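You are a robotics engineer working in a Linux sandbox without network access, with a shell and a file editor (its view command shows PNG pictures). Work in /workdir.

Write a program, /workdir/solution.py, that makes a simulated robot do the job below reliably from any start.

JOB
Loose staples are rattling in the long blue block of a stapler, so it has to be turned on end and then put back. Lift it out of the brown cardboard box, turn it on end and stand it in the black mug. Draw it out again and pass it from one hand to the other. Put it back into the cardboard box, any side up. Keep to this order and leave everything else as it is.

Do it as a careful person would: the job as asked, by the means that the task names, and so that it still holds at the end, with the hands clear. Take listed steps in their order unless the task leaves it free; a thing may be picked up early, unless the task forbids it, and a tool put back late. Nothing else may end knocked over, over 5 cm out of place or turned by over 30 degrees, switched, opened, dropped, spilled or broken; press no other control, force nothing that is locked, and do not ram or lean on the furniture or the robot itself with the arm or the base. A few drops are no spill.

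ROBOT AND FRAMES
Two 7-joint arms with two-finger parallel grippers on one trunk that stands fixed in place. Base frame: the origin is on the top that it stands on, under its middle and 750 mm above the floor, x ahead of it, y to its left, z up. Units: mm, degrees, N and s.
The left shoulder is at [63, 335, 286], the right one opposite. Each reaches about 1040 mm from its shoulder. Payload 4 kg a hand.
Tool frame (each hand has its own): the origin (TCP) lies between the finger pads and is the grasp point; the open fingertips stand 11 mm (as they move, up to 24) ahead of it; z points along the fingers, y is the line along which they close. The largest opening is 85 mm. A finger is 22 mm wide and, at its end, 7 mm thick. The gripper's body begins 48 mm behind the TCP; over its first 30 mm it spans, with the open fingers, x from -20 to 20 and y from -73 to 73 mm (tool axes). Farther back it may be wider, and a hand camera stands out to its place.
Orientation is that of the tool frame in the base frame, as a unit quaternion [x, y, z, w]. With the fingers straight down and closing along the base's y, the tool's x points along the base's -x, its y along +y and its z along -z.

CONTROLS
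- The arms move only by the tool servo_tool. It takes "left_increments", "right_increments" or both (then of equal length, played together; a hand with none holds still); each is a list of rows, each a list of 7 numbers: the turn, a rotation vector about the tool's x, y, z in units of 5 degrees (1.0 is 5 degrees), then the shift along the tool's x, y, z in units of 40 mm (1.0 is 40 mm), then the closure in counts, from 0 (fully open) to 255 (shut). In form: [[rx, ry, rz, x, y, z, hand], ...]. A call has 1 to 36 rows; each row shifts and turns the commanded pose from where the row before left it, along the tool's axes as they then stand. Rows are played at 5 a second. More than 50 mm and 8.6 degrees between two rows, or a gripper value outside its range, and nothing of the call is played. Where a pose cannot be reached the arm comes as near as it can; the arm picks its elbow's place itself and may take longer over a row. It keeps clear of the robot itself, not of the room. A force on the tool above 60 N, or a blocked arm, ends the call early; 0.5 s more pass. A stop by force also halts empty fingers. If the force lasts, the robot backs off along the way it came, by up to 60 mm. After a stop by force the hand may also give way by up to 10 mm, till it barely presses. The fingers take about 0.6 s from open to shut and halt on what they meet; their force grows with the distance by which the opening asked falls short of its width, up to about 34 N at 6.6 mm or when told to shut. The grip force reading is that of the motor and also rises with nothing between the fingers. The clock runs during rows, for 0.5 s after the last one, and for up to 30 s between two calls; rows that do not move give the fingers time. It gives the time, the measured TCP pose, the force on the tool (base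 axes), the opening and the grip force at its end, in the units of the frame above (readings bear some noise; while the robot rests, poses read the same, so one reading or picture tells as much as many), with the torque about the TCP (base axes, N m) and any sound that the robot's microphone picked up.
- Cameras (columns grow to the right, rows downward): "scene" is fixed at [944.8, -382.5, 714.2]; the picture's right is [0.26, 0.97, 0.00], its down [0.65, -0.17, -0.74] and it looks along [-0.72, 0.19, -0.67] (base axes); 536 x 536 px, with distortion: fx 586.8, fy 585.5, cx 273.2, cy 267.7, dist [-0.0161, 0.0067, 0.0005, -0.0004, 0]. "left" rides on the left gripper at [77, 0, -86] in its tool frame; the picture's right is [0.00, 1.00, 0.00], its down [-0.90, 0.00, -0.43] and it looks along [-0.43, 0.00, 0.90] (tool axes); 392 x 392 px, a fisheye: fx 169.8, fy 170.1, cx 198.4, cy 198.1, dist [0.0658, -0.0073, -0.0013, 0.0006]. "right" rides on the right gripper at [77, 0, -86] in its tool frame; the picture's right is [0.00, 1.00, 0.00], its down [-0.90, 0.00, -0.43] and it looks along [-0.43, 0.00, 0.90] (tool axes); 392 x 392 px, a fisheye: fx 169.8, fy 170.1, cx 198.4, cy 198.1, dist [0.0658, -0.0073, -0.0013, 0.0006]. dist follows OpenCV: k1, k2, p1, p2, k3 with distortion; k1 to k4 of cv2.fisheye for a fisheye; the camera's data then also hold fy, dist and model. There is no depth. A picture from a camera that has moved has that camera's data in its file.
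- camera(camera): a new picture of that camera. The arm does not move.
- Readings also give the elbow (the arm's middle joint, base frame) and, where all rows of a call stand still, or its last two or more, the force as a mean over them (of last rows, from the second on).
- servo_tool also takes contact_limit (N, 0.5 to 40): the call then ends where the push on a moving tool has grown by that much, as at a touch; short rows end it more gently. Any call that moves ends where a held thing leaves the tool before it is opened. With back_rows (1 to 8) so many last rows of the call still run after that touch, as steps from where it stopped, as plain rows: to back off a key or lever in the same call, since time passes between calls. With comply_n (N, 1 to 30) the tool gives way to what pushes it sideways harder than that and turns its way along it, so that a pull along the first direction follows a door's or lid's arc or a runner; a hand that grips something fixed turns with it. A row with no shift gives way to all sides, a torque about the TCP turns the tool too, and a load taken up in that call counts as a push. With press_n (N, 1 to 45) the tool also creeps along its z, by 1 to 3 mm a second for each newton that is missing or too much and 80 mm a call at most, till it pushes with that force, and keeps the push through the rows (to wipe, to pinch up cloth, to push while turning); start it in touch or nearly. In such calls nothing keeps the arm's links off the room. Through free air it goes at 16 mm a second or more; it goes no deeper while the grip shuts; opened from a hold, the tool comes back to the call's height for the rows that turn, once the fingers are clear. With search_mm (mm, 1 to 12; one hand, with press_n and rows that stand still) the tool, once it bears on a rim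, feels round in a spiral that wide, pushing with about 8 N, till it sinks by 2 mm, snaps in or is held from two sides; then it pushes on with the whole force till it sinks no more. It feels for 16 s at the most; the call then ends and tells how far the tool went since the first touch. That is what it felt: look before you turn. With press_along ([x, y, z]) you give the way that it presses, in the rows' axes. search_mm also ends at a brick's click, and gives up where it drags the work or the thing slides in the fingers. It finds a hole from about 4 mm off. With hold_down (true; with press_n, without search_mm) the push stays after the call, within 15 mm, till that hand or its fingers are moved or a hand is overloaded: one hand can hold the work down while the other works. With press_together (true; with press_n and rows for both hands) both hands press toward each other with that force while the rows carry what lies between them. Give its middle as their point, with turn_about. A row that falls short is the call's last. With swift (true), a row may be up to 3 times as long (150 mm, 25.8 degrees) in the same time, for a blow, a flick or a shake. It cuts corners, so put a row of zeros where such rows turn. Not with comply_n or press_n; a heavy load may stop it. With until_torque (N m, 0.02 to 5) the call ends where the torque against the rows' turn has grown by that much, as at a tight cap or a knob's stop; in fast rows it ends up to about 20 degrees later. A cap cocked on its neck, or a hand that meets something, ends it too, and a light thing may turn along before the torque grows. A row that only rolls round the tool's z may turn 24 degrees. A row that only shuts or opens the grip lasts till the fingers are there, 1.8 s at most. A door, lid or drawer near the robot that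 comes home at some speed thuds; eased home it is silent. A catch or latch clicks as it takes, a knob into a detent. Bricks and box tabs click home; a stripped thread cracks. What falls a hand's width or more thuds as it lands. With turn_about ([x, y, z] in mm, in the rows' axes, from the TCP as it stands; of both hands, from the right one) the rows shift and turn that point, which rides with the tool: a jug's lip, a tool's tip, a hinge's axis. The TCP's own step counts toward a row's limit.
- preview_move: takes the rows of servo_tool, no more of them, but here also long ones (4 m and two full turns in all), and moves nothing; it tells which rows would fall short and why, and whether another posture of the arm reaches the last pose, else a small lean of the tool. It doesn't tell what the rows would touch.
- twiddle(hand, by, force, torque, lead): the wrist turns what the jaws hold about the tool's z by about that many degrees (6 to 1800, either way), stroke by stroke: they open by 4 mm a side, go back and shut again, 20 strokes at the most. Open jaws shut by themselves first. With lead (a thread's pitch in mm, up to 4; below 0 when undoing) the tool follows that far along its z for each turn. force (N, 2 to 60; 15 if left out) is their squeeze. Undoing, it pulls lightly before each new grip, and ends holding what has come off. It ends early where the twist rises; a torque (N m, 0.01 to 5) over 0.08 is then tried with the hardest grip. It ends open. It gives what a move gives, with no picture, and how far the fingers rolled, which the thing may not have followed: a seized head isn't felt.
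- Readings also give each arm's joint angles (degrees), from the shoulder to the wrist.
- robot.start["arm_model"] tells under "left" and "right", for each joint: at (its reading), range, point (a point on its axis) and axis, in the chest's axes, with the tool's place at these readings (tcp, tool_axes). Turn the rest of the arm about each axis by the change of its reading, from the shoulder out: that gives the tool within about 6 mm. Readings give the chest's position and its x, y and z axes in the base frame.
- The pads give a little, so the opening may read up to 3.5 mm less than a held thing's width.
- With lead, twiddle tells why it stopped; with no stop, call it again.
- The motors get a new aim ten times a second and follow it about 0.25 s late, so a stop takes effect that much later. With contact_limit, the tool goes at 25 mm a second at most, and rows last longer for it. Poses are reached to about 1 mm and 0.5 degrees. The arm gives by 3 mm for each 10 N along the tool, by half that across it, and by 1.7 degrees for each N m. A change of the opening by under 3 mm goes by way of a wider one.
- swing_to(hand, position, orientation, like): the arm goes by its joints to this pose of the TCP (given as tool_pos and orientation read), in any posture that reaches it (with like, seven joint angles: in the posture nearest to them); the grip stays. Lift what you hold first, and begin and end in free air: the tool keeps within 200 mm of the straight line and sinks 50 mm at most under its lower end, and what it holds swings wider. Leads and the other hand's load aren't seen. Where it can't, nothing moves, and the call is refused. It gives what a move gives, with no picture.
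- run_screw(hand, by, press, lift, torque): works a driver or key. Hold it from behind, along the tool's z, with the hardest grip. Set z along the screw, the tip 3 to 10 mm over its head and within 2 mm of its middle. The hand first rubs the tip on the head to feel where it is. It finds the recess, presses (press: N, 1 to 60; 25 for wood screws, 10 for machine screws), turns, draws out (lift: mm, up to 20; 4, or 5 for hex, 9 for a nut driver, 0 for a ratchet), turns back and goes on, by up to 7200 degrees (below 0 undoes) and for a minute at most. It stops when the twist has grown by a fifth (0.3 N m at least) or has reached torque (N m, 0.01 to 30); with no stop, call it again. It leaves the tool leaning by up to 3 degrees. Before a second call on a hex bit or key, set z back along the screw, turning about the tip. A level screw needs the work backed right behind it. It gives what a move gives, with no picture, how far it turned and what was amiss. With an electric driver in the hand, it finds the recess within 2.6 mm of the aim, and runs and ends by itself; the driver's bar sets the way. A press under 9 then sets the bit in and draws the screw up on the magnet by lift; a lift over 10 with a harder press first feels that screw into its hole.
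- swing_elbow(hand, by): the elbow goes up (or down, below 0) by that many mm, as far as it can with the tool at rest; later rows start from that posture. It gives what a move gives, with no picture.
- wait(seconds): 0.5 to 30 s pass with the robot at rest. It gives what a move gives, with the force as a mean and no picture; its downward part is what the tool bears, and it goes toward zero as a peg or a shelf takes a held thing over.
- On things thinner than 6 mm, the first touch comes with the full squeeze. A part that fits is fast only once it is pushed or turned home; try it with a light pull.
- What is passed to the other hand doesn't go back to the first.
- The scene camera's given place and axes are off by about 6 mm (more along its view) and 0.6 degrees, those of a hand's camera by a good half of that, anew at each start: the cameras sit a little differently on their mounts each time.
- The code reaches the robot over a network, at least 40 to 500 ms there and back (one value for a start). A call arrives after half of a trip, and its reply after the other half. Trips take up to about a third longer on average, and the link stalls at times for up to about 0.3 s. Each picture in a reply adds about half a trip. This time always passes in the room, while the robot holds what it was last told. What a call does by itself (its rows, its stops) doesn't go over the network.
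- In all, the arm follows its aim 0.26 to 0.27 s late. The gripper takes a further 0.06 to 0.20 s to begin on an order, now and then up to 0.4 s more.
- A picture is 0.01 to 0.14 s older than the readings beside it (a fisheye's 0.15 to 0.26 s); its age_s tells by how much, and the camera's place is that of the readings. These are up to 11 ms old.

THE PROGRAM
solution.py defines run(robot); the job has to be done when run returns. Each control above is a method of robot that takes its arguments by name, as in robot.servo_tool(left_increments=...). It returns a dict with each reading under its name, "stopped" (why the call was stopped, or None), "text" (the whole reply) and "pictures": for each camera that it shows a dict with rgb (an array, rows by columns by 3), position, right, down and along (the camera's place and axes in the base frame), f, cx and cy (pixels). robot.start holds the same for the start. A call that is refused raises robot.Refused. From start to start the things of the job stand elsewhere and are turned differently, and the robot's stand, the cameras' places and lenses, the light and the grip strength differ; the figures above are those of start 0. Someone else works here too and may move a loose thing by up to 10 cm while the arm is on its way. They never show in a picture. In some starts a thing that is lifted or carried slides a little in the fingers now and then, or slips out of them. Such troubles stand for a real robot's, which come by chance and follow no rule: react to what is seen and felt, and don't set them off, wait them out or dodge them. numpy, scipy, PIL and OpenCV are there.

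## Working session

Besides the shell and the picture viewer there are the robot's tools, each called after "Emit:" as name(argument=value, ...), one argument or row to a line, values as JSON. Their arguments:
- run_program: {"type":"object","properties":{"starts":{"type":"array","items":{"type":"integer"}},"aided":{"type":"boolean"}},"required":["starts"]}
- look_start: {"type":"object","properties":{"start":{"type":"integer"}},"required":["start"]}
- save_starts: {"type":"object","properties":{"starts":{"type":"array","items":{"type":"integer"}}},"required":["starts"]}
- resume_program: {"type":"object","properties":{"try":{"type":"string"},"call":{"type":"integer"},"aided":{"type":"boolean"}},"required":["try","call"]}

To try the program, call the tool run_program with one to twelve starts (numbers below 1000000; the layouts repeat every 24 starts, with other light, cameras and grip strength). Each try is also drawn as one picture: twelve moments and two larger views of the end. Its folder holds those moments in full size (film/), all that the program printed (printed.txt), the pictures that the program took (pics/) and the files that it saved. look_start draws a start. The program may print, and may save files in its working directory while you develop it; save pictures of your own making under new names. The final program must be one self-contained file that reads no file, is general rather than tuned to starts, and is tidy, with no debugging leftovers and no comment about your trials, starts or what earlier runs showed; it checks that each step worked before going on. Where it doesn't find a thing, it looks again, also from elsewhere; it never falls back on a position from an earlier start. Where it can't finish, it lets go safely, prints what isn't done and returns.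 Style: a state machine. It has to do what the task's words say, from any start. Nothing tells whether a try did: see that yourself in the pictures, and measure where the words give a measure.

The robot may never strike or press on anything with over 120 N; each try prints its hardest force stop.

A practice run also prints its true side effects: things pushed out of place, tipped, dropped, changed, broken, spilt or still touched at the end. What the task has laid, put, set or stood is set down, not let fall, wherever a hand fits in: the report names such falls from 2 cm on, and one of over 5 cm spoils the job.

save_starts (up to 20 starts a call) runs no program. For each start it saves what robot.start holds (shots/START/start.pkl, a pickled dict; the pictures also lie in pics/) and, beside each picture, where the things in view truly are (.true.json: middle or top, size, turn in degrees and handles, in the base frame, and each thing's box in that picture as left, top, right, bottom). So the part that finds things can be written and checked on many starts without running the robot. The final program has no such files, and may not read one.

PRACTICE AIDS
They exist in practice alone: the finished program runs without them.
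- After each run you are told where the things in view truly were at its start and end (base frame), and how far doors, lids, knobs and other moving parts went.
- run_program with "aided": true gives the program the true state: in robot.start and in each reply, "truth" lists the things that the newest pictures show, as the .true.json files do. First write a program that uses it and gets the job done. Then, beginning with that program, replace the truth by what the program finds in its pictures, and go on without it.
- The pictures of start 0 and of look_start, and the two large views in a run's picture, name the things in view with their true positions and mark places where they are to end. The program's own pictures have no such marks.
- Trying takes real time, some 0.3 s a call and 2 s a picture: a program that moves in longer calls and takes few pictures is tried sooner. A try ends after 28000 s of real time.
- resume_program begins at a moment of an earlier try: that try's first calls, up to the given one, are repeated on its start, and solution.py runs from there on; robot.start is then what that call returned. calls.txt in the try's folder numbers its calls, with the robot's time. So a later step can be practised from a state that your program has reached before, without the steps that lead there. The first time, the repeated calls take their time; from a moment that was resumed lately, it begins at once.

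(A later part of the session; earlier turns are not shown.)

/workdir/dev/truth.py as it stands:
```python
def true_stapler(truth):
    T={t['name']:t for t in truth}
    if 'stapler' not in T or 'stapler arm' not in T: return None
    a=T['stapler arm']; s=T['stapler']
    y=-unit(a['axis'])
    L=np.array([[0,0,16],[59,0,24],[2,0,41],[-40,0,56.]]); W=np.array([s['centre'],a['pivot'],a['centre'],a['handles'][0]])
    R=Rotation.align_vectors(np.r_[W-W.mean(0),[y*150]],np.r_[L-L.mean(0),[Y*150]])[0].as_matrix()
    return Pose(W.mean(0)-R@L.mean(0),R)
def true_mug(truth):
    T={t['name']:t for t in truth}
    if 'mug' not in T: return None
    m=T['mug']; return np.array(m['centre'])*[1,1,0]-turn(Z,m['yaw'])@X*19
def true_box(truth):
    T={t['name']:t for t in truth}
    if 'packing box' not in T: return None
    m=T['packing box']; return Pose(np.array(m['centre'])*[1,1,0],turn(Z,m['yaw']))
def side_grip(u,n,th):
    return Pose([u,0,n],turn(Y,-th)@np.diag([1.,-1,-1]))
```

```bash
cd /workdir && f(){ echo "== $1"; sed -n "/$2/,\$p" runs/014_start$1/log.txt | head -$3 | sed 's/ J=\[[^]]*\]//; s/ dM .*//; s/ arm \[[^]]*\]//' | cut -c1-150; }; f 12 'see right pick_up' 9; f 11 'see right pick_up' 8; echo; grep -n 'grip' runs/014_start11/log.txt | sed 's/.*S\*/S*/; s/ dM .*//; s/ arm \[[^]]*\]//' | head -9;  f 8 'stand_in_mug.track_stapler' 26; f 15 'stand_in_mug.track_stapler' 19
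```

```text
== 12
  #27 see right pick_up/track_stapler
      S* [460. -30.   4.] [ 0.  1. -0.] [0. 0. 1.] dS [-0.7 -0.9 -1.  -1.3 -0.1  0.4]
  #28 71 ser r n=16 p=[461 -67 54] F=[-0.4 -0.6 0.3] op=59.7 ez=591 
  #29 73 ser r n=5 p=[461 -67 55] F=[-0.5 0.3 -0.1] op=35.5 ez=587 
  #30 76 ser r n=13 p=[461 -58 104] F=[-0.9 0.6 -2.7] op=35.5 ez=623 
  #31 78 ser r n=4 p=[462 -58 199] F=[0.2 -0.4 -0.2] op=0.0 ez=652 
Could not take up the stapler: the stapler slipped out of the right hand.
  #32 80 ser r n=4 p=[462 -58 198] F=[-0.2 0.3 0.1] op=85.2 ez=656 
  #33 83 ser r n=11 p=[518 -111 300] F=[-0.2 -0.2 0.4] op=85.2 ez=657 
== 11
  #28 see right pick_up/track_stapler
      S* [510. -30.   4.] [0. 1. 0.] [ 0. -0.  1.] dS [ 0.1 -0.5 -1.  -1.  -0.2  0.4]
  #29 73 ser r n=17 p=[510 -66 54] F=[0.6 -0.1 0.2] op=59.9 ez=579 
  #30 75 ser r n=5 p=[511 -66 54] F=[0.7 0.2 0.4] op=35.2 ez=578 
  #31 78 ser r n=13 p=[510 -58 100] F=[-1.5 0.4 0.5] op=0.0 ez=606 STOP: the held thing left the tool
Could not take up the stapler: the stapler slipped out of the right hand.
  #32 82 ser r n=16 p=[511 -58 162] F=[-0.6 0.3 0.3] op=0.0 ez=630 
  #33 84 ser r n=4 p=[511 -58 161] F=[0.1 -0.2 -0.4] op=85.4 ez=630 

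S* [510. -44. 128.] [-0.04  0.97 -0.22] [0.   0.22 0.98] dS [-0.5 -0.1 -1.3 -0.6  3.7  0.1] grip [-31.   0.  63.] 18
S* [ 327. -341.  194.] [-0.02  0.07 -1.  ] [-0.25  0.97  0.07] dS [-0.2 -0.3 -2.1 -0.7 -0.3  0. ] grip [-32.   0.  63.] 18
S* [ 325. -342.  195.] [-0.01 -0.01 -1.  ] [-0.25  0.97 -0.01] dS [-0.3 -0.5 -2.8 -0.8 -1.2 -0.4] grip [-31.   0.  63.] 17
S* [ 325. -344.  172.] [-0.03  0.13 -0.99] [-0.23  0.96  0.13] dS [-0.9 -1.  -0.3 -1.6  2.6  0.2] grip [-56.   1.  57.] 29
S* [510. -44. 124.] [-0.    0.81 -0.59] [0.02 0.59 0.81] dS [-0.2 -0.8 -1.7 -1.4 -0.7  0.2] grip [-59.   0.  56.] 34
S* [510. -44. 124.] [-0.    0.81 -0.59] [0.02 0.59 0.81] dS [-0.8 -0.7 -1.7 -1.3  0.2  0.2] grip [-59.   0.  56.] 34
S* [509. -45. 123.] [-0.01  0.81 -0.59] [0.02 0.59 0.81] dS [-3.4 -1.  -2.5 -1.3  1.6  0.4] grip [25.  0. 45.] -20
S* [509. -25.  91.] [-0.    1.    0.02] [ 0.02 -0.02  1.  ] dS [-1.1 -1.  -0.8 -1.1  0.2  0.6] grip [25. -0. 46.] -20
S* [509. -24.  91.] [-0.    1.    0.03] [ 0.02 -0.03  1.  ] grip [25. -0. 46.] -20
== 8
  #41 see right stand_in_mug/track_stapler
      S* [ 489. -243.   82.] [-0.   -0.02 -1.  ] [-0.5   0.86 -0.01] dS [-0.1 -0.  -1.7  0.1 -0.3  0.5]
  #42 95 ser r n=4 p=[434 -150 147] F=[0.6 0.1 0.2] op=59.4 ez=543 
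  #43 96 ser r n=4 p=[440 -155 170] F=[-0.3 0.0 0.0] op=59.4 ez=606 
  #44 see right pick_up/track_stapler
      S* [ 489. -243.   82.] [-0.   -0.02 -1.  ] [-0.5   0.86 -0.01] dS [-0.2 -0.9 -2.9  0.6 -1.5 -0.5]
  #45 100 ser r n=17 p=[465 -202 129] F=[-0.1 -0.1 0.0] op=59.4 ez=595 
  #46 102 ser r n=5 p=[465 -202 129] F=[0.1 -0.1 0.7] op=34.6 ez=595 
  #47 106 ser r n=10 p=[465 -202 169] F=[0.2 -0.1 0.2] op=32.0 ez=616 
  #48 107 ser r n=3 p=[465 -202 236] F=[-0.5 0.3 -3.1] op=32.0 ez=646 
  #49 see right pick_up/track_load
      S* [ 486. -243.  147.] [-0.09  0.18 -0.98] [-0.45  0.87  0.2 ] dS [-23.8  -2.    1.8  -2.1  -6.    0.4] grip [-78.   0.  63.] 29
  #50 112 ser r n=19 p=[461 -78 154] F=[0.0 0.2 -1.9] op=31.7 ez=646 
  #51 see right pass_over/track_load
      S* [461. -57.  61.] [ 0.01  0.67 -0.75] [0.   0.75 0.67] dS [-23.9  -0.7  -0.   -0.6 -18.2   1. ] grip [-83.  -1.  47.] 71
  #52 see right pass_over
      S* [461. -57.  62.] [ 0.02  0.67 -0.74] [0.   0.74 0.67] grip [-83.  -1.  47.] 71
  #53 115 ser r n=6 p=[462 -72 128] F=[-0.1 0.6 -0.2] op=0.0 ez=514 STOP: the held thing left the tool
Could not draw it out and pass it to the other hand: the stapler slipped out of the right hand.
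  #54 117 ser r n=8 p=[462 -72 159] F=[0.0 -0.5 0.3] op=0.0 ez=538 
  #55 119 ser r n=4 p=[462 -72 159] F=[0.9 -0.4 0.4] op=85.3 ez=537 
  #56 123 ser r n=18 p=[521 -111 298] F=[0.0 -0.3 0.1] op=85.3 ez=654 
  #57 see right recover/find_box
      S* [491.  11.   4.] [ 0.57  0.82 -0.  ] [0. 0. 1.]
  #58 126 ser r n=7 p=[480 -11 249] F=[0.2 -0.3 -1.3] op=85.3 ez=639 
  #59 see right recover/find_box
== 15
  #41 see right stand_in_mug/track_stapler
      S* [ 494. -383.   82.] [-0.01  0.06 -1.  ] [-0.24  0.97  0.06] dS [-3.4 -1.8 -2.9 -0.9  3.9  0.1]
  #42 98 ser r n=4 p=[464 -279 149] F=[0.4 -0.3 0.0] op=60.6 ez=552 
  #43 100 ser r n=4 p=[470 -288 176] F=[-0.2 -0.1 0.3] op=60.6 ez=624 
  #44 see right pick_up/track_stapler
      S* [ 494. -383.   82.] [-0.01  0.06 -1.  ] [-0.24  0.97  0.06] dS [-3.5 -1.9 -3.4 -0.5  2.2 -0.3]
  #45 104 ser r n=17 p=[483 -338 134] F=[0.6 0.4 -0.6] op=60.6 ez=609 
  #46 106 ser r n=5 p=[483 -338 134] F=[-0.4 -0.1 0.2] op=35.1 ez=609 
  #47 109 ser r n=10 p=[484 -339 172] F=[0.3 -0.6 -2.4] op=33.4 ez=632 
  #48 110 ser r n=3 p=[484 -338 238] F=[0.8 -0.1 -2.1] op=33.4 ez=658 
  #49 see right pick_up/track_load
Could not take up the stapler: the stapler is not to be seen in the right hand.
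      S* [ 494. -382.  157.] [-0.05  0.18 -0.98] [-0.21  0.96  0.18] dS [ 69.7  -2.4 -17.8  -1.8   9.1  -1. ] grip [-72.   0.  58.] 31
  #50 111 ser r n=2 p=[483 -338 245] F=[-0.4 0.4 -1.3] op=33.4 ez=658 
  #51 see right recover/track_load
Could not get clear and look again: the stapler is not to be seen in the right hand.
      S* [ 493. -381.  164.] [-0.05  0.17 -0.98] [-0.21  0.96  0.18] dS [ 76.8  -3.4 -19.   -1.9   8.7  -1.1] grip [-71.   1.  58.] 31
  #52 see right recover/track_load
Could not get clear and look again: the stapler is not to be seen in the right hand.
```

View /workdir/runs/014_start12/film.png

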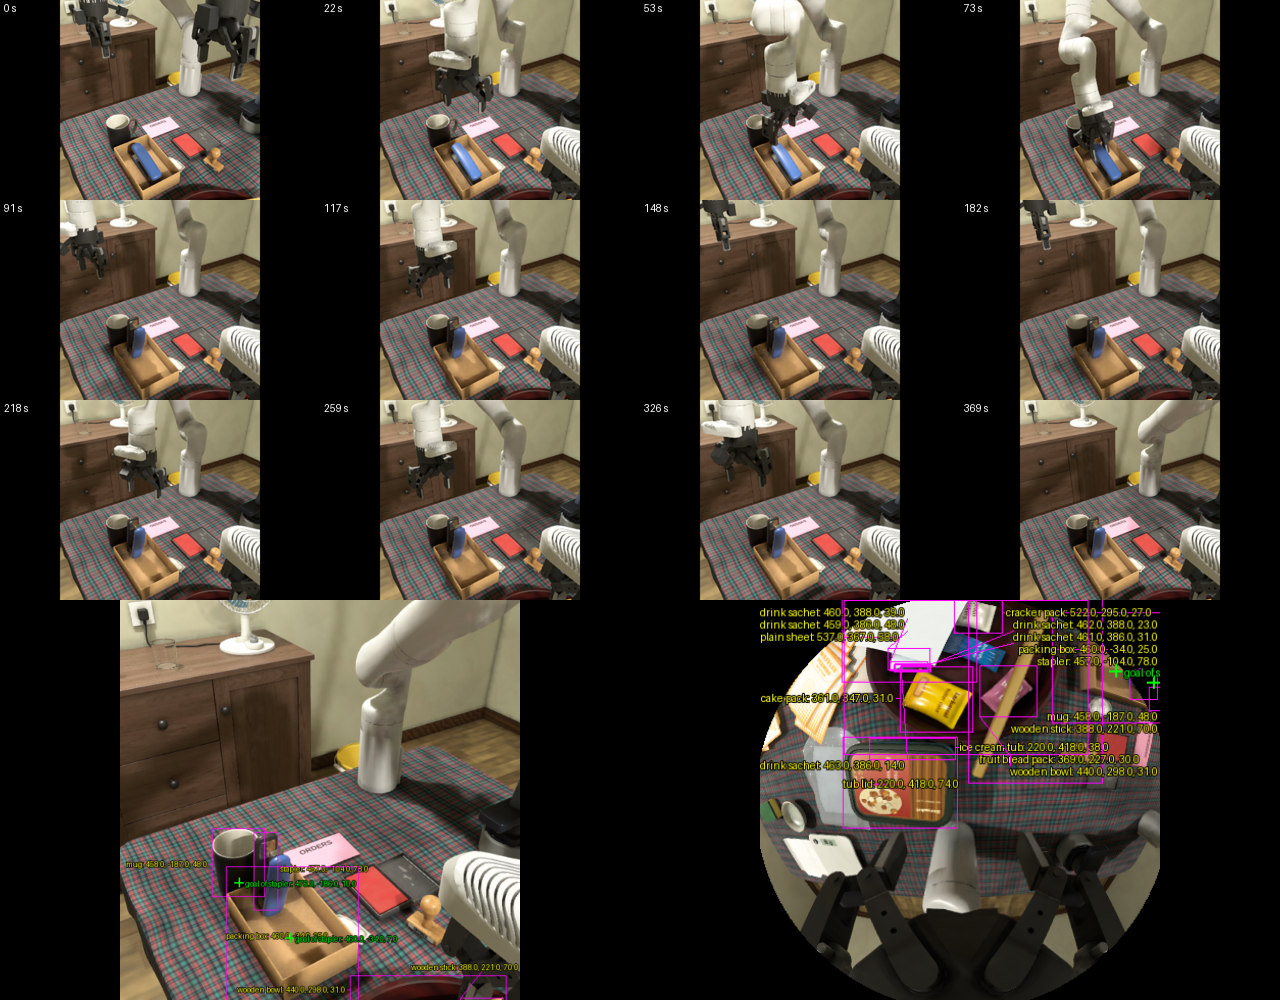

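```bash
cd /workdir && cat build.sh && wc -l src/* dev/*.py && cat src/a_head.py src/b_geom.py src/b_shapes.py
```

```text
#!/bin/bash
cd /workdir
P="src/a_head.py src/b_geom.py src/b_shapes.py src/e_view.py src/f_fit.py src/c_arm.py src/d_hand.py src/g_job.py"
if [ "$1" = final ]; then cat $P > solution.py; else cat $P dev/truth.py $2 dev/rec.py > solution.py; fi
python3 -c "import ast;ast.parse(open('solution.py').read())" && wc -l solution.py
   17 src/a_head.py
   75 src/b_geom.py
  100 src/b_shapes.py
   65 src/c_arm.py
  165 src/d_hand.py
  114 src/e_view.py
  105 src/f_fit.py
  489 src/g_job.py
   52 dev/base.py
   27 dev/cam.py
   10 dev/crop.py
   30 dev/ex1.py
   39 dev/ex2.py
   23 dev/ex3.py
   21 dev/exp_grip.py
   28 dev/lib.py
   67 dev/proto.py
   57 dev/rec.py
   68 dev/shape.py
   18 dev/sheet.py
   11 dev/show.py
   12 dev/summ.py
   26 dev/t.py
   10 dev/t1.py
    8 dev/t10.py
    9 dev/t2.py
   14 dev/t3.py
    9 dev/t4.py
   18 dev/t5.py
   11 dev/t6.py
   19 dev/t7.py
   21 dev/t8.py
   14 dev/t9.py
   18 dev/truth.py
   11 dev/v1.py
 1781 total
"""Stand the stapler on end in the mug, pass it to the other hand, put it back in its box.

Units are mm, degrees and N; places are in the base frame unless a name says otherwise.
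The stapler's own frame has its origin under the middle of its base, x toward the hinge
and z toward the blue cover.
"""
import contextlib
import enum
import math
import typing

import cv2
import numpy as np
from scipy.spatial.transform import Rotation

X, Y, Z = np.eye(3)


# ------------------------------------------------------------------ geometry

def unit(v):
    v = np.asarray(v, float)
    return v / np.maximum(np.linalg.norm(v, axis=-1, keepdims=True), 1e-9)


def turn(axis, degrees):
    return Rotation.from_rotvec(np.radians(degrees) * np.asarray(axis, float)).as_matrix()


def turn_vector(matrix):
    return np.degrees(Rotation.from_matrix(matrix).as_rotvec())


def angle_between(a, b):
    return math.degrees(math.acos(np.clip(unit(a) @ unit(b), -1, 1)))


def turn_onto(a, b):
    """The least turn that takes direction a to direction b."""
    return turn(unit(np.cross(a, b)), angle_between(a, b))


def wrap(degrees):
    return (degrees + 180) % 360 - 180


class Pose:
    def __init__(self, p=(0, 0, 0), R=np.eye(3)):
        self.p, self.R = np.array(p, float), np.array(R, float)

    def __matmul__(self, other):
        return Pose(self(other.p), self.R @ other.R)

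    def __call__(self, points):
        return np.asarray(points, float) @ self.R.T + self.p

    @property
    def inverse(self):
        return Pose(-self.R.T @ self.p, self.R.T)

    def shifted(self, by):
        return Pose(self.p + by, self.R)

    def nudged(self, step):
        """Shifted by step[:3] and turned by step[3:], both along its own axes."""
        return self @ Pose(step[:3], turn(step[3:], 1))

    def offset_to(self, other):
        """The step for nudged() that leads to the other pose."""
        between = self.inverse @ other
        return np.r_[between.p, turn_vector(between.R)]

    def gap(self, other):
        step = self.offset_to(other)
        return np.linalg.norm(step[:3]), np.linalg.norm(step[3:])


DOWN = np.diag([-1.0, 1.0, -1.0])


def glide(start, goal, winding=0):
    """Poses along a straight line; the tool's lean and its heading change evenly."""
    leans = [turn_vector(turn_onto(-Z, pose.R[:, 2])) for pose in (start, goal)]
    level = [turn(lean, -1) @ pose.R @ DOWN for lean, pose in zip(leans, (start, goal))]
    heading = [math.degrees(math.atan2(m[1, 0], m[0, 0])) for m in level]
    swing = wrap(heading[1] - heading[0]) + 360 * winding
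    angle = abs(swing) + np.linalg.norm(leans[1] - leans[0])
    count = max(1, math.ceil(max(np.linalg.norm(goal.p - start.p) / 35, angle / 7.5)))
    t = np.arange(1, count + 1)[:, None] / count
    axes = turn(leans[0] + t * (leans[1] - leans[0]), 1) @ turn(Z * (heading[0] + t * swing), 1) @ DOWN
    return [Pose(p, R) for p, R in zip(start.p + t * (goal.p - start.p), axes)]



# ------------------------------------------------------------------ the things and their shapes

def cuboid(xs, ys, zs):
    return np.array([(x, y, z) for x in xs for y in ys for z in zs], float)


def circle(radius, height, count=36):
    return turn(Z * np.linspace(0, 360, count, endpoint=False)[:, None], 1) @ X * radius + Z * height


def cover_corners():
    stations = [  # along the stapler, half width, lower edge, crown
        (-67.5, 7.4, 43.8, 56.7), (-65.8, 11.0, 46.1, 57.4), (-62.6, 14.8, 47.3, 57.9),
        (-54.9, 16.4, 47.6, 58.5), (-39.5, 17.4, 46.8, 59.4), (-18.5, 17.7, 45.2, 58.9),
        (2.5, 17.4, 43.7, 56.9), (23.5, 17.4, 41.5, 52.8), (44.5, 17.2, 37.9, 47.4),
        (59.9, 16.7, 34.8, 43.7), (67.6, 16.2, 33.0, 41.8), (70.8, 12.9, 31.7, 40.6),
        (72.5, 7.8, 30.4, 39.0)]
    section = [(1, 0), (1, 0.51), (0.9, 0.81), (0.54, 0.97)]
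    return np.array([(x, side * half * across, low + (crown - low) * up)
                     for x, half, low, crown in stations for across, up in section for side in (1, -1)])


class Shape(typing.NamedTuple):
    corners: np.ndarray
    colour: str


BOX_HALF, BOX_HEIGHT, BOX_FLOOR, BOX_WALL = np.array([95.0, 62.5]), 50.0, 4.0, 3.0
MUG_RADIUS, MUG_HEIGHT, MUG_FLOOR = 39.0, 95.0, 7.0
STAPLER_HALF_LENGTH, STAPLER_HALF_WIDTH = 75.0, 19.0
CLUTTER_HEIGHT = 80.0
CRUISE_LOADED, CRUISE_EMPTY = 120.0, 135.0

BOX = Shape(cuboid((-BOX_HALF[0], BOX_HALF[0]), (-BOX_HALF[1], BOX_HALF[1]), (0, BOX_HEIGHT)), "brown")
RIM = Shape(circle(38.5, MUG_HEIGHT), "light")
COVER = Shape(cover_corners(), "blue")
BASE = Shape(cuboid((-75, 75), (-19, 19), (0, 10)), "dark")
STAPLER_MIDDLE = np.array([4.0, 0.0, 26.0])
STAPLER = np.vstack([COVER.corners, BASE.corners])


def hand_blocks(opening):
    """The hand as blocks (ranges along the tool's x, y, z): six of the fingers, then the body."""
    inner = opening / 2
    fingers = [(xs, sorted(side * np.array(ys)), zs) for side in (1, -1) for xs, ys, zs in (
        ((-11, 11), (inner, inner + 9), (-18, 24)),
        ((-14, 14), (inner, inner + 26), (-45, -15)),
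        ((-20, 20), (inner, min(73, inner + 42)), (-95, -42)))]
    return np.array(fingers + [
        ((-25, 25), (-40, 40), (-95, -72)),
        ((-42, 42), (-42, 42), (-330, -95)),
        ((-60, -38), (-22, 22), (-127, -82)),
        ((38, 76), (-45, 45), (-185, -128)),
        ((40, 98), (-14, 14), (-125, -84))], float)


def block_points(blocks, count=2):
    return np.vstack([cuboid(*np.linspace(*block.T, count).T) for block in blocks])


def block_distance(blocks, points):
    beyond = np.maximum(blocks[:, :, 0] - points[:, None], points[:, None] - blocks[:, :, 1])
    return np.linalg.norm(np.maximum(beyond, 0), axis=2).min()


def box_walls():
    (length, width), heights = BOX_HALF - BOX_WALL / 2, np.linspace(0, BOX_HEIGHT, 6)
    return np.vstack([cuboid(np.linspace(-length, length, 39), (-width, width), heights),
                      cuboid((-length, length), np.linspace(-width, width, 26), heights)])


BOX_WALLS = box_walls()
MUG_WALL = np.vstack([circle(MUG_RADIUS, height) for height in np.linspace(0, MUG_HEIGHT, 8)])


class Grip(typing.NamedTuple):
    """A way to hold the stapler: the tool in its frame, the opening before, the width felt."""
    tool: Pose
    opening: float
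    widths: tuple


def cover_grip(along, height, lean):
    """On the two sides of the cover, with the camera toward the hinge."""
    return Grip(Pose([along, 0, height], turn(Y, -lean) @ turn(X, 180)), 60, (30, 37.2))


def hinge_grip(along, side, lean):
    """On top and base at the hinge, where a squeeze does not work it, for a stapler on its side."""
    axes = turn(X, -90 * side) @ turn(Y, lean) @ DOWN
    return Grip(Pose([along, 10 * side, 22], axes), 68, (36, 49))


LIFTING_GRIPS = [cover_grip(-36, 51, lean) for lean in (22, 12, 0)]
DRAWING_GRIPS = [cover_grip(-47, 51, lean) for lean in (40, 25, 55)]
MIDDLE_GRIPS = [cover_grip(14, 48, -10), cover_grip(26, 45, -20), cover_grip(8, 49, 10)]
HINGE_GRIPS = [hinge_grip(along, side, lean) for along, lean in ((62, 30), (56, 15), (52, 0))
               for side in (1, -1)]
```

```bash
cd /workdir && cat src/e_view.py src/f_fit.py src/c_arm.py
```

```text
# ------------------------------------------------------------------ seeing

class View:
    """One picture with its camera, and the colour maps that tell the things apart."""

    def __init__(self, picture, mount=Pose(), gains=(1, 1, 1), blinds=()):
        u, _, v = np.linalg.svd(np.transpose([picture["right"], picture["down"], picture["along"]]))
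        self.given = Pose(picture["position"], u @ v)
        self.pose = self.given @ mount
        self.focal = np.array([picture["f"], picture.get("fy", picture["f"])])
        self.centre = np.array([picture["cx"], picture["cy"]])
        self.lens = np.r_[picture.get("dist", []), np.zeros(5)]
        self.fisheye = picture.get("model") == "fisheye"
        self.rgb = cv2.GaussianBlur(picture["rgb"].astype(np.float32), (0, 0), 0.6) * np.float32(gains)
        red, green, blue = cv2.split(self.rgb)
        self.maps = {
            "blue": np.clip(np.minimum(blue - green, 0.75 * (blue - red)) / (blue + 12) / 0.25, -0.2, 1),
            "brown": np.clip(np.minimum(red - green, 1.2 * (green - blue)) / (red + 12) / 0.2, -0.2, 1),
            "light": np.log(np.minimum(green, blue) + 12),
            "dark": -np.log(self.rgb.max(axis=2) + 12),
        }
        self.open = np.zeros(red.shape, np.uint8)
        self.open[5:-5, 5:-5] = 1
        if self.fisheye:
            rows, columns = np.indices(red.shape)
            self.open[np.hypot(columns - self.centre[0], rows - self.centre[1]) > 0.51 * len(red)] = 0
        for part in blinds:
            cv2.fillConvexPoly(self.open, cv2.convexHull(np.int32(self.project(part))), 0)

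    def project(self, points, camera=None):
        camera = camera or self.pose
        x, y, z = np.moveaxis((np.asarray(points) - camera.p) @ camera.R, -1, 0)
        k = self.lens
        if self.fisheye:
            r = np.hypot(x, y) + 1e-9
            t = np.arctan2(r, z)
            scale = t * (1 + k[0] * t ** 2 + k[1] * t ** 4 + k[2] * t ** 6 + k[3] * t ** 8) / r
            x, y = x * scale, y * scale
        else:
            depth = np.maximum(z, 0.5 * np.hypot(x, y) + 1e-6)
            x, y = x / depth, y / depth
            r2 = x * x + y * y
            scale = 1 + k[0] * r2 + k[1] * r2 ** 2 + k[4] * r2 ** 3
            x, y = (x * scale + 2 * k[2] * x * y + k[3] * (r2 + 2 * x * x),
                    y * scale + 2 * k[3] * x * y + k[2] * (r2 + 2 * y * y))
        return np.stack([x, y], -1) * self.focal + self.centre

    def rays(self, pixels):
        pixels = (np.asarray(pixels, float) - self.centre) / self.focal
        ideal = pixels
        if self.fisheye:
            t = r = np.linalg.norm(pixels, axis=-1, keepdims=True) + 1e-9
            for _ in range(6):
                t = r / (1 + sum(self.lens[i] * t ** (2 * i + 2) for i in range(4)))
            ideal = pixels / r * np.tan(np.minimum(t, 1.5))
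        return unit(np.concatenate([ideal, np.ones_like(ideal[..., :1])], -1)) @ self.pose.R.T

    def shows(self, pixels):
        columns, rows = np.moveaxis(np.clip(pixels, 0, len(self.open) - 1).astype(int), -1, 0)
        return self.open[rows, columns] > 0

    @staticmethod
    def sample(image, pixels):
        return cv2.remap(image, np.float32(pixels), None, cv2.INTER_LINEAR, borderMode=cv2.BORDER_REPLICATE)

    def neutral_gains(self):
        """The gains for red, green and blue that make the table grey."""
        pixels = self.project(cuboid(np.arange(200, 700, 7), np.arange(-400, 400, 7), [0]))
        colours = self.sample(self.rgb, pixels[None])[0][self.shows(pixels)]
        tint = np.median(np.vstack([colours, np.full(3, 100)]), axis=0)
        return np.clip(tint.mean() / tint, 0.8, 1.25)

    def edges(self, colour, pixels, normals, reach):
        """How far out along each normal the colour ends (pixels), and how plain that edge is."""
        offsets = np.arange(-2 * reach - 6, 2 * reach + 7) / 2
        lines = pixels[:, None] + offsets[:, None] * normals[:, None]
        value, rgb = self.sample(self.maps[colour], lines), self.sample(self.rgb, lines)
        drop = np.maximum(value[:, 1:-11], value[:, 4:-8]) - (value[:, 10:-2] + value[:, 12:]) / 2
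        change = np.linalg.norm(rgb[:, 4:-8] - rgb[:, 8:-4], axis=2)
        change /= change.max(axis=1, keepdims=True) + 8
        score = np.clip(drop, 0, 0.8) * (0.3 + change) * (1 - 0.4 * (offsets[6:-6] / reach) ** 2)
        rows, best = np.arange(len(score)), np.clip(score.argmax(1), 1, score.shape[1] - 2)
        before, at, after = (score[rows, best + i] for i in (-1, 0, 1))
        fine = np.clip(0.5 * (after - before) / np.maximum(2 * at - before - after, 1e-6), -1, 1)
        return offsets[6:-6][best] + fine / 2, np.clip(drop[rows, best] / 0.4 - 0.3, 0, 1)


def silhouette(corners, eye, spacing=4.0):
    """Points along the outline of a convex solid as seen from eye, and the outline's direction."""
    rays = unit(corners - eye)
    flat = rays @ turn_onto(Z, rays.mean(0))
    flat = flat[:, :2] / np.maximum(flat[:, 2:], 0.05)
    loop = corners[cv2.convexHull(np.float32(flat), returnPoints=False)[:, 0]]
    loop = np.vstack([loop, loop[:1]])
    seen = np.r_[0, np.cumsum(np.linalg.norm(np.diff(unit(loop - eye), axis=0), axis=1))]
    stride = spacing / np.linalg.norm(corners.mean(0) - eye)
    at = np.arange(0.5 * stride, seen[-1], stride)
    side = np.searchsorted(seen, at) - 1
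    points = np.transpose([np.interp(at, seen, axis) for axis in loop.T])
    return points, unit(loop[side + 1] - loop[side])


class Camera:
    """A camera, with what has been learnt of its seat on the mount and of its colour cast."""

    def __init__(self, link, name):
        self.link, self.name, self.mount, self.gains = link, name, Pose(), None

    def view(self, blinds=()):
        picture = self.link.call("camera", camera=self.name)["pictures"][self.name]
        if self.gains is None:
            self.gains = View(picture, blinds=blinds).neutral_gains()
        return View(picture, self.mount, self.gains, blinds)


class Guess:
    """Where a shape may be. doubt: by how much it may be shifted and turned along the frame's axes.

    Its outline counts only above the given height.
    """

    def __init__(self, shape, pose, doubt, frame=None, above=-np.inf):
        self.shape, self.pose, self.above = shape, pose, above
        self.doubt, self.frame = np.array(doubt, float), frame or pose

    def varied(self, amounts):
        return self.frame.nudged(amounts * self.doubt) @ self.frame.inverse @ self.pose


def trace(view, camera, shape, pose, reach, above=-np.inf):
    """The visible outline: its points, their pixels and normals, the offsets and weights of edges."""
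    points, along = silhouette(pose(shape.corners), camera.p)
    pixels = view.project(points, camera)
    normals = unit(view.project(points + 0.1 * along, camera) - pixels)[:, ::-1] * [1, -1]
    offsets, weights = view.edges(shape.colour, pixels, normals, reach)
    seen = view.shows(pixels) & (points[:, 2] > above)
    return points[seen], pixels[seen], normals[seen], offsets[seen], weights[seen]


def support(view, shape, pose, above=-np.inf):
    """The share of the outline that the picture bears out."""
    *_, offsets, weights = trace(view, view.pose, shape, pose, 4, above)
    return float((np.minimum(2 * weights, 1) / (1 + (offsets / 1.6) ** 4)).sum() / max(len(offsets), 15))


def fit(views, guesses, mount_doubt=np.zeros(6), reaches=(14, 9, 6, 4, 3)):
    """Lay the outlines onto the pictures' edges; gives the poses, and the camera's shift on its mount."""
    amounts = np.zeros(6 * len(guesses) + 6)

    def unpack(amounts):
        poses = [guess.varied(amounts[6 * i:6 * i + 6]) for i, guess in enumerate(guesses)]
        return poses, Pose().nudged(amounts[-6:] * mount_doubt)

    def misses(amounts):
        poses, shift = unpack(amounts)
        return np.concatenate([((view.project(poses[i](own), view.pose @ shift) - edge) * normals).sum(1)
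                               for view, i, own, edge, normals, _ in matches])

    free = np.nonzero(np.concatenate([guess.doubt for guess in guesses] + [mount_doubt]))[0]
    for reach in reaches:
        (poses, shift), matches = unpack(amounts), []
        for view in views:
            for i, (guess, pose) in enumerate(zip(guesses, poses)):
                points, pixels, normals, offsets, weights = trace(
                    view, view.pose @ shift, guess.shape, pose, reach, guess.above)
                matches.append((view, i, pose.inverse(points), pixels + normals * offsets[:, None],
                                normals, weights))
        weights = np.concatenate([match[-1] for match in matches])
        miss = misses(amounts)
        slopes = np.transpose([misses(amounts + 0.01 * step) - miss for step in np.eye(len(amounts))[free]])
        slopes, change = slopes / 0.01, np.zeros(len(free))
        for _ in range(6):
            trust = weights / (1 + ((miss + slopes @ change) / (0.3 * reach)) ** 2) ** 2 / (0.5 * reach) ** 2
            change = -np.linalg.solve(slopes.T @ (slopes * trust[:, None]) + np.eye(len(free)),
                                      slopes.T @ (trust * miss) + amounts[free])
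        amounts[free] += change
    return unpack(amounts)


def likely_places(view, shape, height, count):
    """Where the picture, laid out at that height, has the most edges along the shape's outline."""
    cell, border = 3.0, 45
    ground = np.stack(np.meshgrid(np.arange(100, 920, cell), np.arange(-700, 700, cell), [height]), -1)[:, :, 0]
    pixels = view.project(ground)
    seen = view.shows(pixels) & (unit(view.pose.p - ground)[..., 2] > 0.45)
    colour = view.sample(view.maps[shape.colour], pixels)
    inside = np.pad(np.where(seen, cv2.dilate(colour, np.ones((3, 3))), -9), border, constant_values=-9)
    outside = np.pad(np.where(seen, cv2.blur(colour, (3, 3)), 9), border, constant_values=9)
    points, along = silhouette(shape.corners * [1, 1, 0], Z * 2000, 2.0)
    points, along = (part[np.linspace(0, len(part) - 1, 32).astype(int)] for part in (points, along))
    outward = np.cross(along, Z) * np.sign(np.cross(along, Z)[0] @ points[0])

    def shifted(layer, by):
        column, row = np.round(by[:2] / cell).astype(int) + border
        return layer[row:row + seen.shape[0], column:column + seen.shape[1]]

    best, headings = np.zeros(seen.shape, np.float32), np.zeros(seen.shape)
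    for heading in [0] if shape is RIM else range(0, 180, 6):
        R = turn(Z, heading)
        score = sum(np.clip(shifted(inside, R @ (p - 3 * n)) - shifted(outside, R @ (p + 7 * n)), 0.1, 0.5)
                    for p, n in zip(points, outward)) / len(points)
        headings[score > best] = heading
        best = np.maximum(best, score)
    best = cv2.GaussianBlur(best, (0, 0), 0.7)
    rows, columns = np.nonzero((best == cv2.dilate(best, np.ones((15, 15)))) & (best > 0.2))
    order = np.argsort(-best[rows, columns])[:count]
    return [Pose(ground[r, c] * [1, 1, 0], turn(Z, headings[r, c])) for r, c in zip(rows[order], columns[order])]


def blackness(view, mug):
    """How plainly (0 to 1) a black wall shows under a light opening at this place."""
    facing = turn_onto(X, (view.pose.p - mug.p) * [1, 1, 0])
    arc = circle(MUG_RADIUS, 0)[np.arange(-5, 6)] @ facing.T
    wall = view.project(mug.p + np.vstack([arc + Z * height for height in (25, 45, 65)]))
    mouth = view.project(mug(np.vstack([circle(radius, MUG_HEIGHT, 12) for radius in (15, 28)])))
    inside, outside = (np.median(view.sample(-view.maps["dark"], pixels[None])) for pixels in (mouth, wall))
    black = np.clip((math.log(85) - outside) / 0.3, 0, 1)
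    return float(np.clip((inside - outside - 0.2) / 0.4, 0, 1) * black * (view.shows(wall).mean() > 0.3))

# ------------------------------------------------------------------ the robot

class Arm:
    """The arm as a ball shoulder, an elbow and a ball wrist; tells how well a path suits it."""

    SWIVELS = np.arange(-40.0, 41.0, 10.0)

    def __init__(self, model, chest):
        points = np.array(model["point"] + [model["tcp"]], float)
        axes = np.array(model["axis"], float)
        for i, reading in enumerate(model["at"]):
            undo = turn(axes[i], -reading)
            points[i + 1:] = (points[i + 1:] - points[i]) @ undo.T + points[i]
            axes[i + 1:] = axes[i + 1:] @ undo.T
        self.signs = np.sign(axes.sum(axis=1))
        self.low, self.high = np.array(model["range"], float).T
        self.shoulder = chest([points[0, 0], points[0, 1], points[1, 2]])
        self.upper, self.fore, self.hand = np.diff(points[[1, 3, 5, 7], 2])

    def joints(self, path, now):
        """Joint angles [swivel, pose, joint] along a path, carried on from the angles now."""
        tool = np.array([pose.R for pose in path])
        reach = np.array([pose.p for pose in path]) - self.hand * tool[:, :, 2] - self.shoulder
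        length = np.linalg.norm(reach, axis=1, keepdims=True)
        along = reach / length
        side = unit(np.cross(Z, along))
        lift = np.arccos(np.clip((self.upper ** 2 + length ** 2 - self.fore ** 2)
                                 / (2 * self.upper * length), -1, 1))
        swivel = np.radians(self.SWIVELS)[:, None, None]
        out = np.cos(swivel) * np.cross(along, side) + np.sin(swivel) * side
        upper = np.cos(lift) * along + np.sin(lift) * out
        fore = unit(reach - self.upper * upper)
        hinge = np.cross(out, along)
        wrist = np.stack([np.cross(hinge, fore), hinge, fore], -2) @ (tool * [-1, -1, 1])
        angles = np.zeros(upper.shape[:2] + (7,))
        angles[..., 0] = np.arctan2(upper[..., 1], upper[..., 0])
        angles[..., 1] = np.arccos(upper[..., 2])
        angles[..., 2] = np.arctan2(hinge[..., 2], -np.cross(hinge, upper)[..., 2])
        angles[..., 3] = np.arccos(np.clip((upper * fore).sum(-1), -1, 1))
        angles[..., 4] = np.arctan2(wrist[..., 1, 2], wrist[..., 0, 2])
        angles[..., 5] = np.arccos(np.clip(wrist[..., 2, 2], -1, 1))
        angles[..., 6] = np.arctan2(wrist[..., 2, 1], -wrist[..., 2, 0])
        angles = np.degrees(angles) * self.signs
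        if now[5] < 0:
            angles = angles * [1, 1, 1, 1, 1, -1, 1] + [0, 0, 0, 0, 180, 0, 180]
        first = np.broadcast_to(now, (len(angles), 1, 7))
        return np.unwrap(np.concatenate([first, angles], 1), axis=1, period=360)[:, 1:]

    def ease(self, path, now):
        """The least room (degrees) that the joints keep on a path, and their angles at its end."""
        angles = self.joints(path, now)
        room = np.minimum(angles - self.low, self.high - angles)[..., [1, 3, 4, 5, 6]].min(-1)
        room = np.minimum(room, np.abs(angles[..., [1, 5]]).min(-1) + 10)
        room -= 0.4 * np.abs(self.SWIVELS)[:, None]
        best = room.argmax(0)
        return room.max(0).min(), angles[best[-1], -1]

    def swivel(self, pose, elbow):
        """How far (degrees) the elbow has swung away from its highest place."""
        along = unit(pose.p - self.hand * pose.R[:, 2] - self.shoulder)
        side = unit(np.cross(Z, along))
        upper = np.asarray(elbow) - self.shoulder
        return math.degrees(math.atan2(upper @ side, upper @ np.cross(along, side)))
```

```bash
cd /workdir && cat src/d_hand.py
```

```text
class Trouble(Exception):
    """A step did not work out; the job decides how to go on."""


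class OutOfReach(Trouble):
    """No pose that would serve suits the arm."""


class Link:
    """The robot, with its newest readings."""

    def __init__(self, robot):
        self.robot, self.readings = robot, dict(robot.start)

    def call(self, control, **arguments):
        try:
            reply = getattr(self.robot, control)(**arguments)
        except self.robot.Refused as refusal:
            raise Trouble(f"{control} was refused: {refusal}") from None
        self.readings.update(reply)
        return reply


def choose(options, rate, good, least, what):
    """The first option that rates as good, else the best, if that will do."""
    best, best_rating = None, least
    for option in options:
        rating = rate(option)
        if rating >= good:
            return option
        if rating > best_rating:
            best, best_rating = option, rating
    if best is None:
        raise OutOfReach(f"there is no way to {what}")
    return best


class Hand:
    """One arm with its gripper and camera. load: the stapler's pose in the tool frame, if held."""

    FULL_OPENING, SHUT = 85.0, 255

    def __init__(self, link, side):
        self.link, self.side = link, side
        start = link.robot.start
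        chest = Pose(start["chest position"], np.transpose(start["chest axes"]))
        self.arm = Arm(start["arm_model"][side], chest)
        self.camera = Camera(link, side)
        self.closure, self.load = 0, None
        self.home = self.above(self.arm.shoulder * [1, 1.1, 0] + X * 440, 320)

    def read(self, name):
        return np.array(self.link.readings[f"{self.side}_{name}"], float)

    @property
    def pose(self):
        return Pose(self.read("tool_pos"), Rotation.from_quat(self.read("orientation")).as_matrix())

    def above(self, point, height, twist=0):
        """Fingers down over a point, the wrist twisted by so much from the middle of its range."""
        out = point - self.arm.shoulder
        heading = math.degrees(math.atan2(out[1], out[0])) + 180 + twist
        return Pose([point[0], point[1], height], turn(Z, heading) @ DOWN)

    def lowest(self, pose):
        points = block_points(hand_blocks(self.FULL_OPENING))
        if self.load is not None:
            points = np.vstack([points, self.load(STAPLER)])
        return pose(points)[:, 2].min()

    def view(self, past_load=False):
        """A picture from this hand; past_load leaves out what the held stapler hides."""
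        parts = [cuboid(*block) for block in hand_blocks(self.read("opening"))[:7]]
        if past_load and self.load is not None:
            parts.append(self.load(STAPLER * [1, 1.15, 1]))
        return self.camera.view([self.pose(part) for part in parts])

    def route(self, *goals):
        """The path through the goals that suits the joints best, and the room it leaves them."""
        pose, angles, least, whole = self.pose, self.read("joint angles"), np.inf, []
        for goal in goals:
            paths = [glide(pose, goal, winding) for winding in (0, 1, -1)]
            rated = [(*self.arm.ease(path, angles), path) for path in paths]
            room, angles, path = max(rated, key=lambda r: min(r[0], 25) - 0.2 * len(r[2]))
            pose, least, whole = goal, min(least, room), whole + path
        return least, whole

    def ease(self, *goals):
        """The room that the joints keep on the way through the goals, clear over the table."""
        return self.route(*self.overpass(goals[0]), *goals)[0]

    def overpass(self, goal):
        """Two poses over start and goal, between which hand and load clear all on the table."""
        floor = CRUISE_EMPTY if self.load is None else CRUISE_LOADED
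        ends = [pose.shifted(Z * max(0, floor - self.lowest(pose))) for pose in (self.pose, goal)]
        dip = max(0, floor - min(self.lowest(pose) for pose in glide(*ends)[::2]))
        return [pose.shifted(Z * dip) for pose in ends]

    def play(self, rows, **guards):
        """Play rows; returns why the robot stopped them early, or None."""
        stopped = self.link.call("servo_tool", **{f"{self.side}_increments": rows}, **guards)["stopped"]
        self.check_load("left the tool" in (stopped or ""))
        return stopped

    def check_load(self, lost=False):
        if self.load is not None and (lost or self.read("opening") < 15):
            self.load = None
            raise Trouble(f"the stapler slipped out of the {self.side} hand")

    def follow(self, path, **guards):
        for first in range(0, len(path), 36):
            part = [self.pose] + path[first:first + 36]
            steps = np.array([a.offset_to(b) for a, b in zip(part, part[1:])])
            rows = np.c_[steps[:, 3:] / 5, steps[:, :3] / 40, np.full(len(steps), self.closure)]
            stopped = self.play(rows.tolist(), **guards)
            if stopped:
                return stopped
        return None

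    def move(self, *goals):
        """Go through free air by way of these poses."""
        for _ in range(3):
            stopped = self.follow(self.route(*goals)[1] + [goals[-1]])
            if stopped:
                raise Trouble(stopped)
            distance, angle = self.pose.gap(goals[-1])
            if distance < 3 and angle < 2:
                return
            goals = goals[-1:]
        raise Trouble(f"the {self.side} hand does not reach {goals[-1].p.round()}")

    def travel(self, goal):
        self.move(*self.overpass(goal), goal)

    def feel(self, goal, limit):
        """Go slowly to a pose, or until a touch; tells how far short of it the hand stopped."""
        start = self.pose
        count = max(1, math.ceil(start.gap(goal)[0] / 4))
        step = start.offset_to(goal)
        self.follow([start.nudged(step * (i + 1) / count) for i in range(count)], contact_limit=limit)
        return self.pose.gap(goal)[0]

    def unfold(self):
        """From free air, go home in the posture with the elbow up and every joint mid-range."""
        angles = wrap(self.arm.joints([self.home], np.zeros(7))[len(Arm.SWIVELS) // 2, 0])
        self.link.call("swing_to", hand=self.side, position=self.home.p.tolist(), like=angles.tolist(),
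                       orientation=Rotation.from_matrix(self.home.R).as_quat().tolist())

    def park(self):
        if self.pose.gap(self.home)[0] > 10:
            self.travel(self.home)

    def open(self, width=FULL_OPENING):
        self.load = None
        closure = round(3.0 * (self.FULL_OPENING - width))
        if closure != self.closure:
            self.closure = closure
            self.play([[0] * 6 + [closure]] * 4)

    def shut(self):
        self.closure = self.SHUT
        self.play([[0] * 6 + [self.closure]] * 5)
        return float(self.read("opening"))
```

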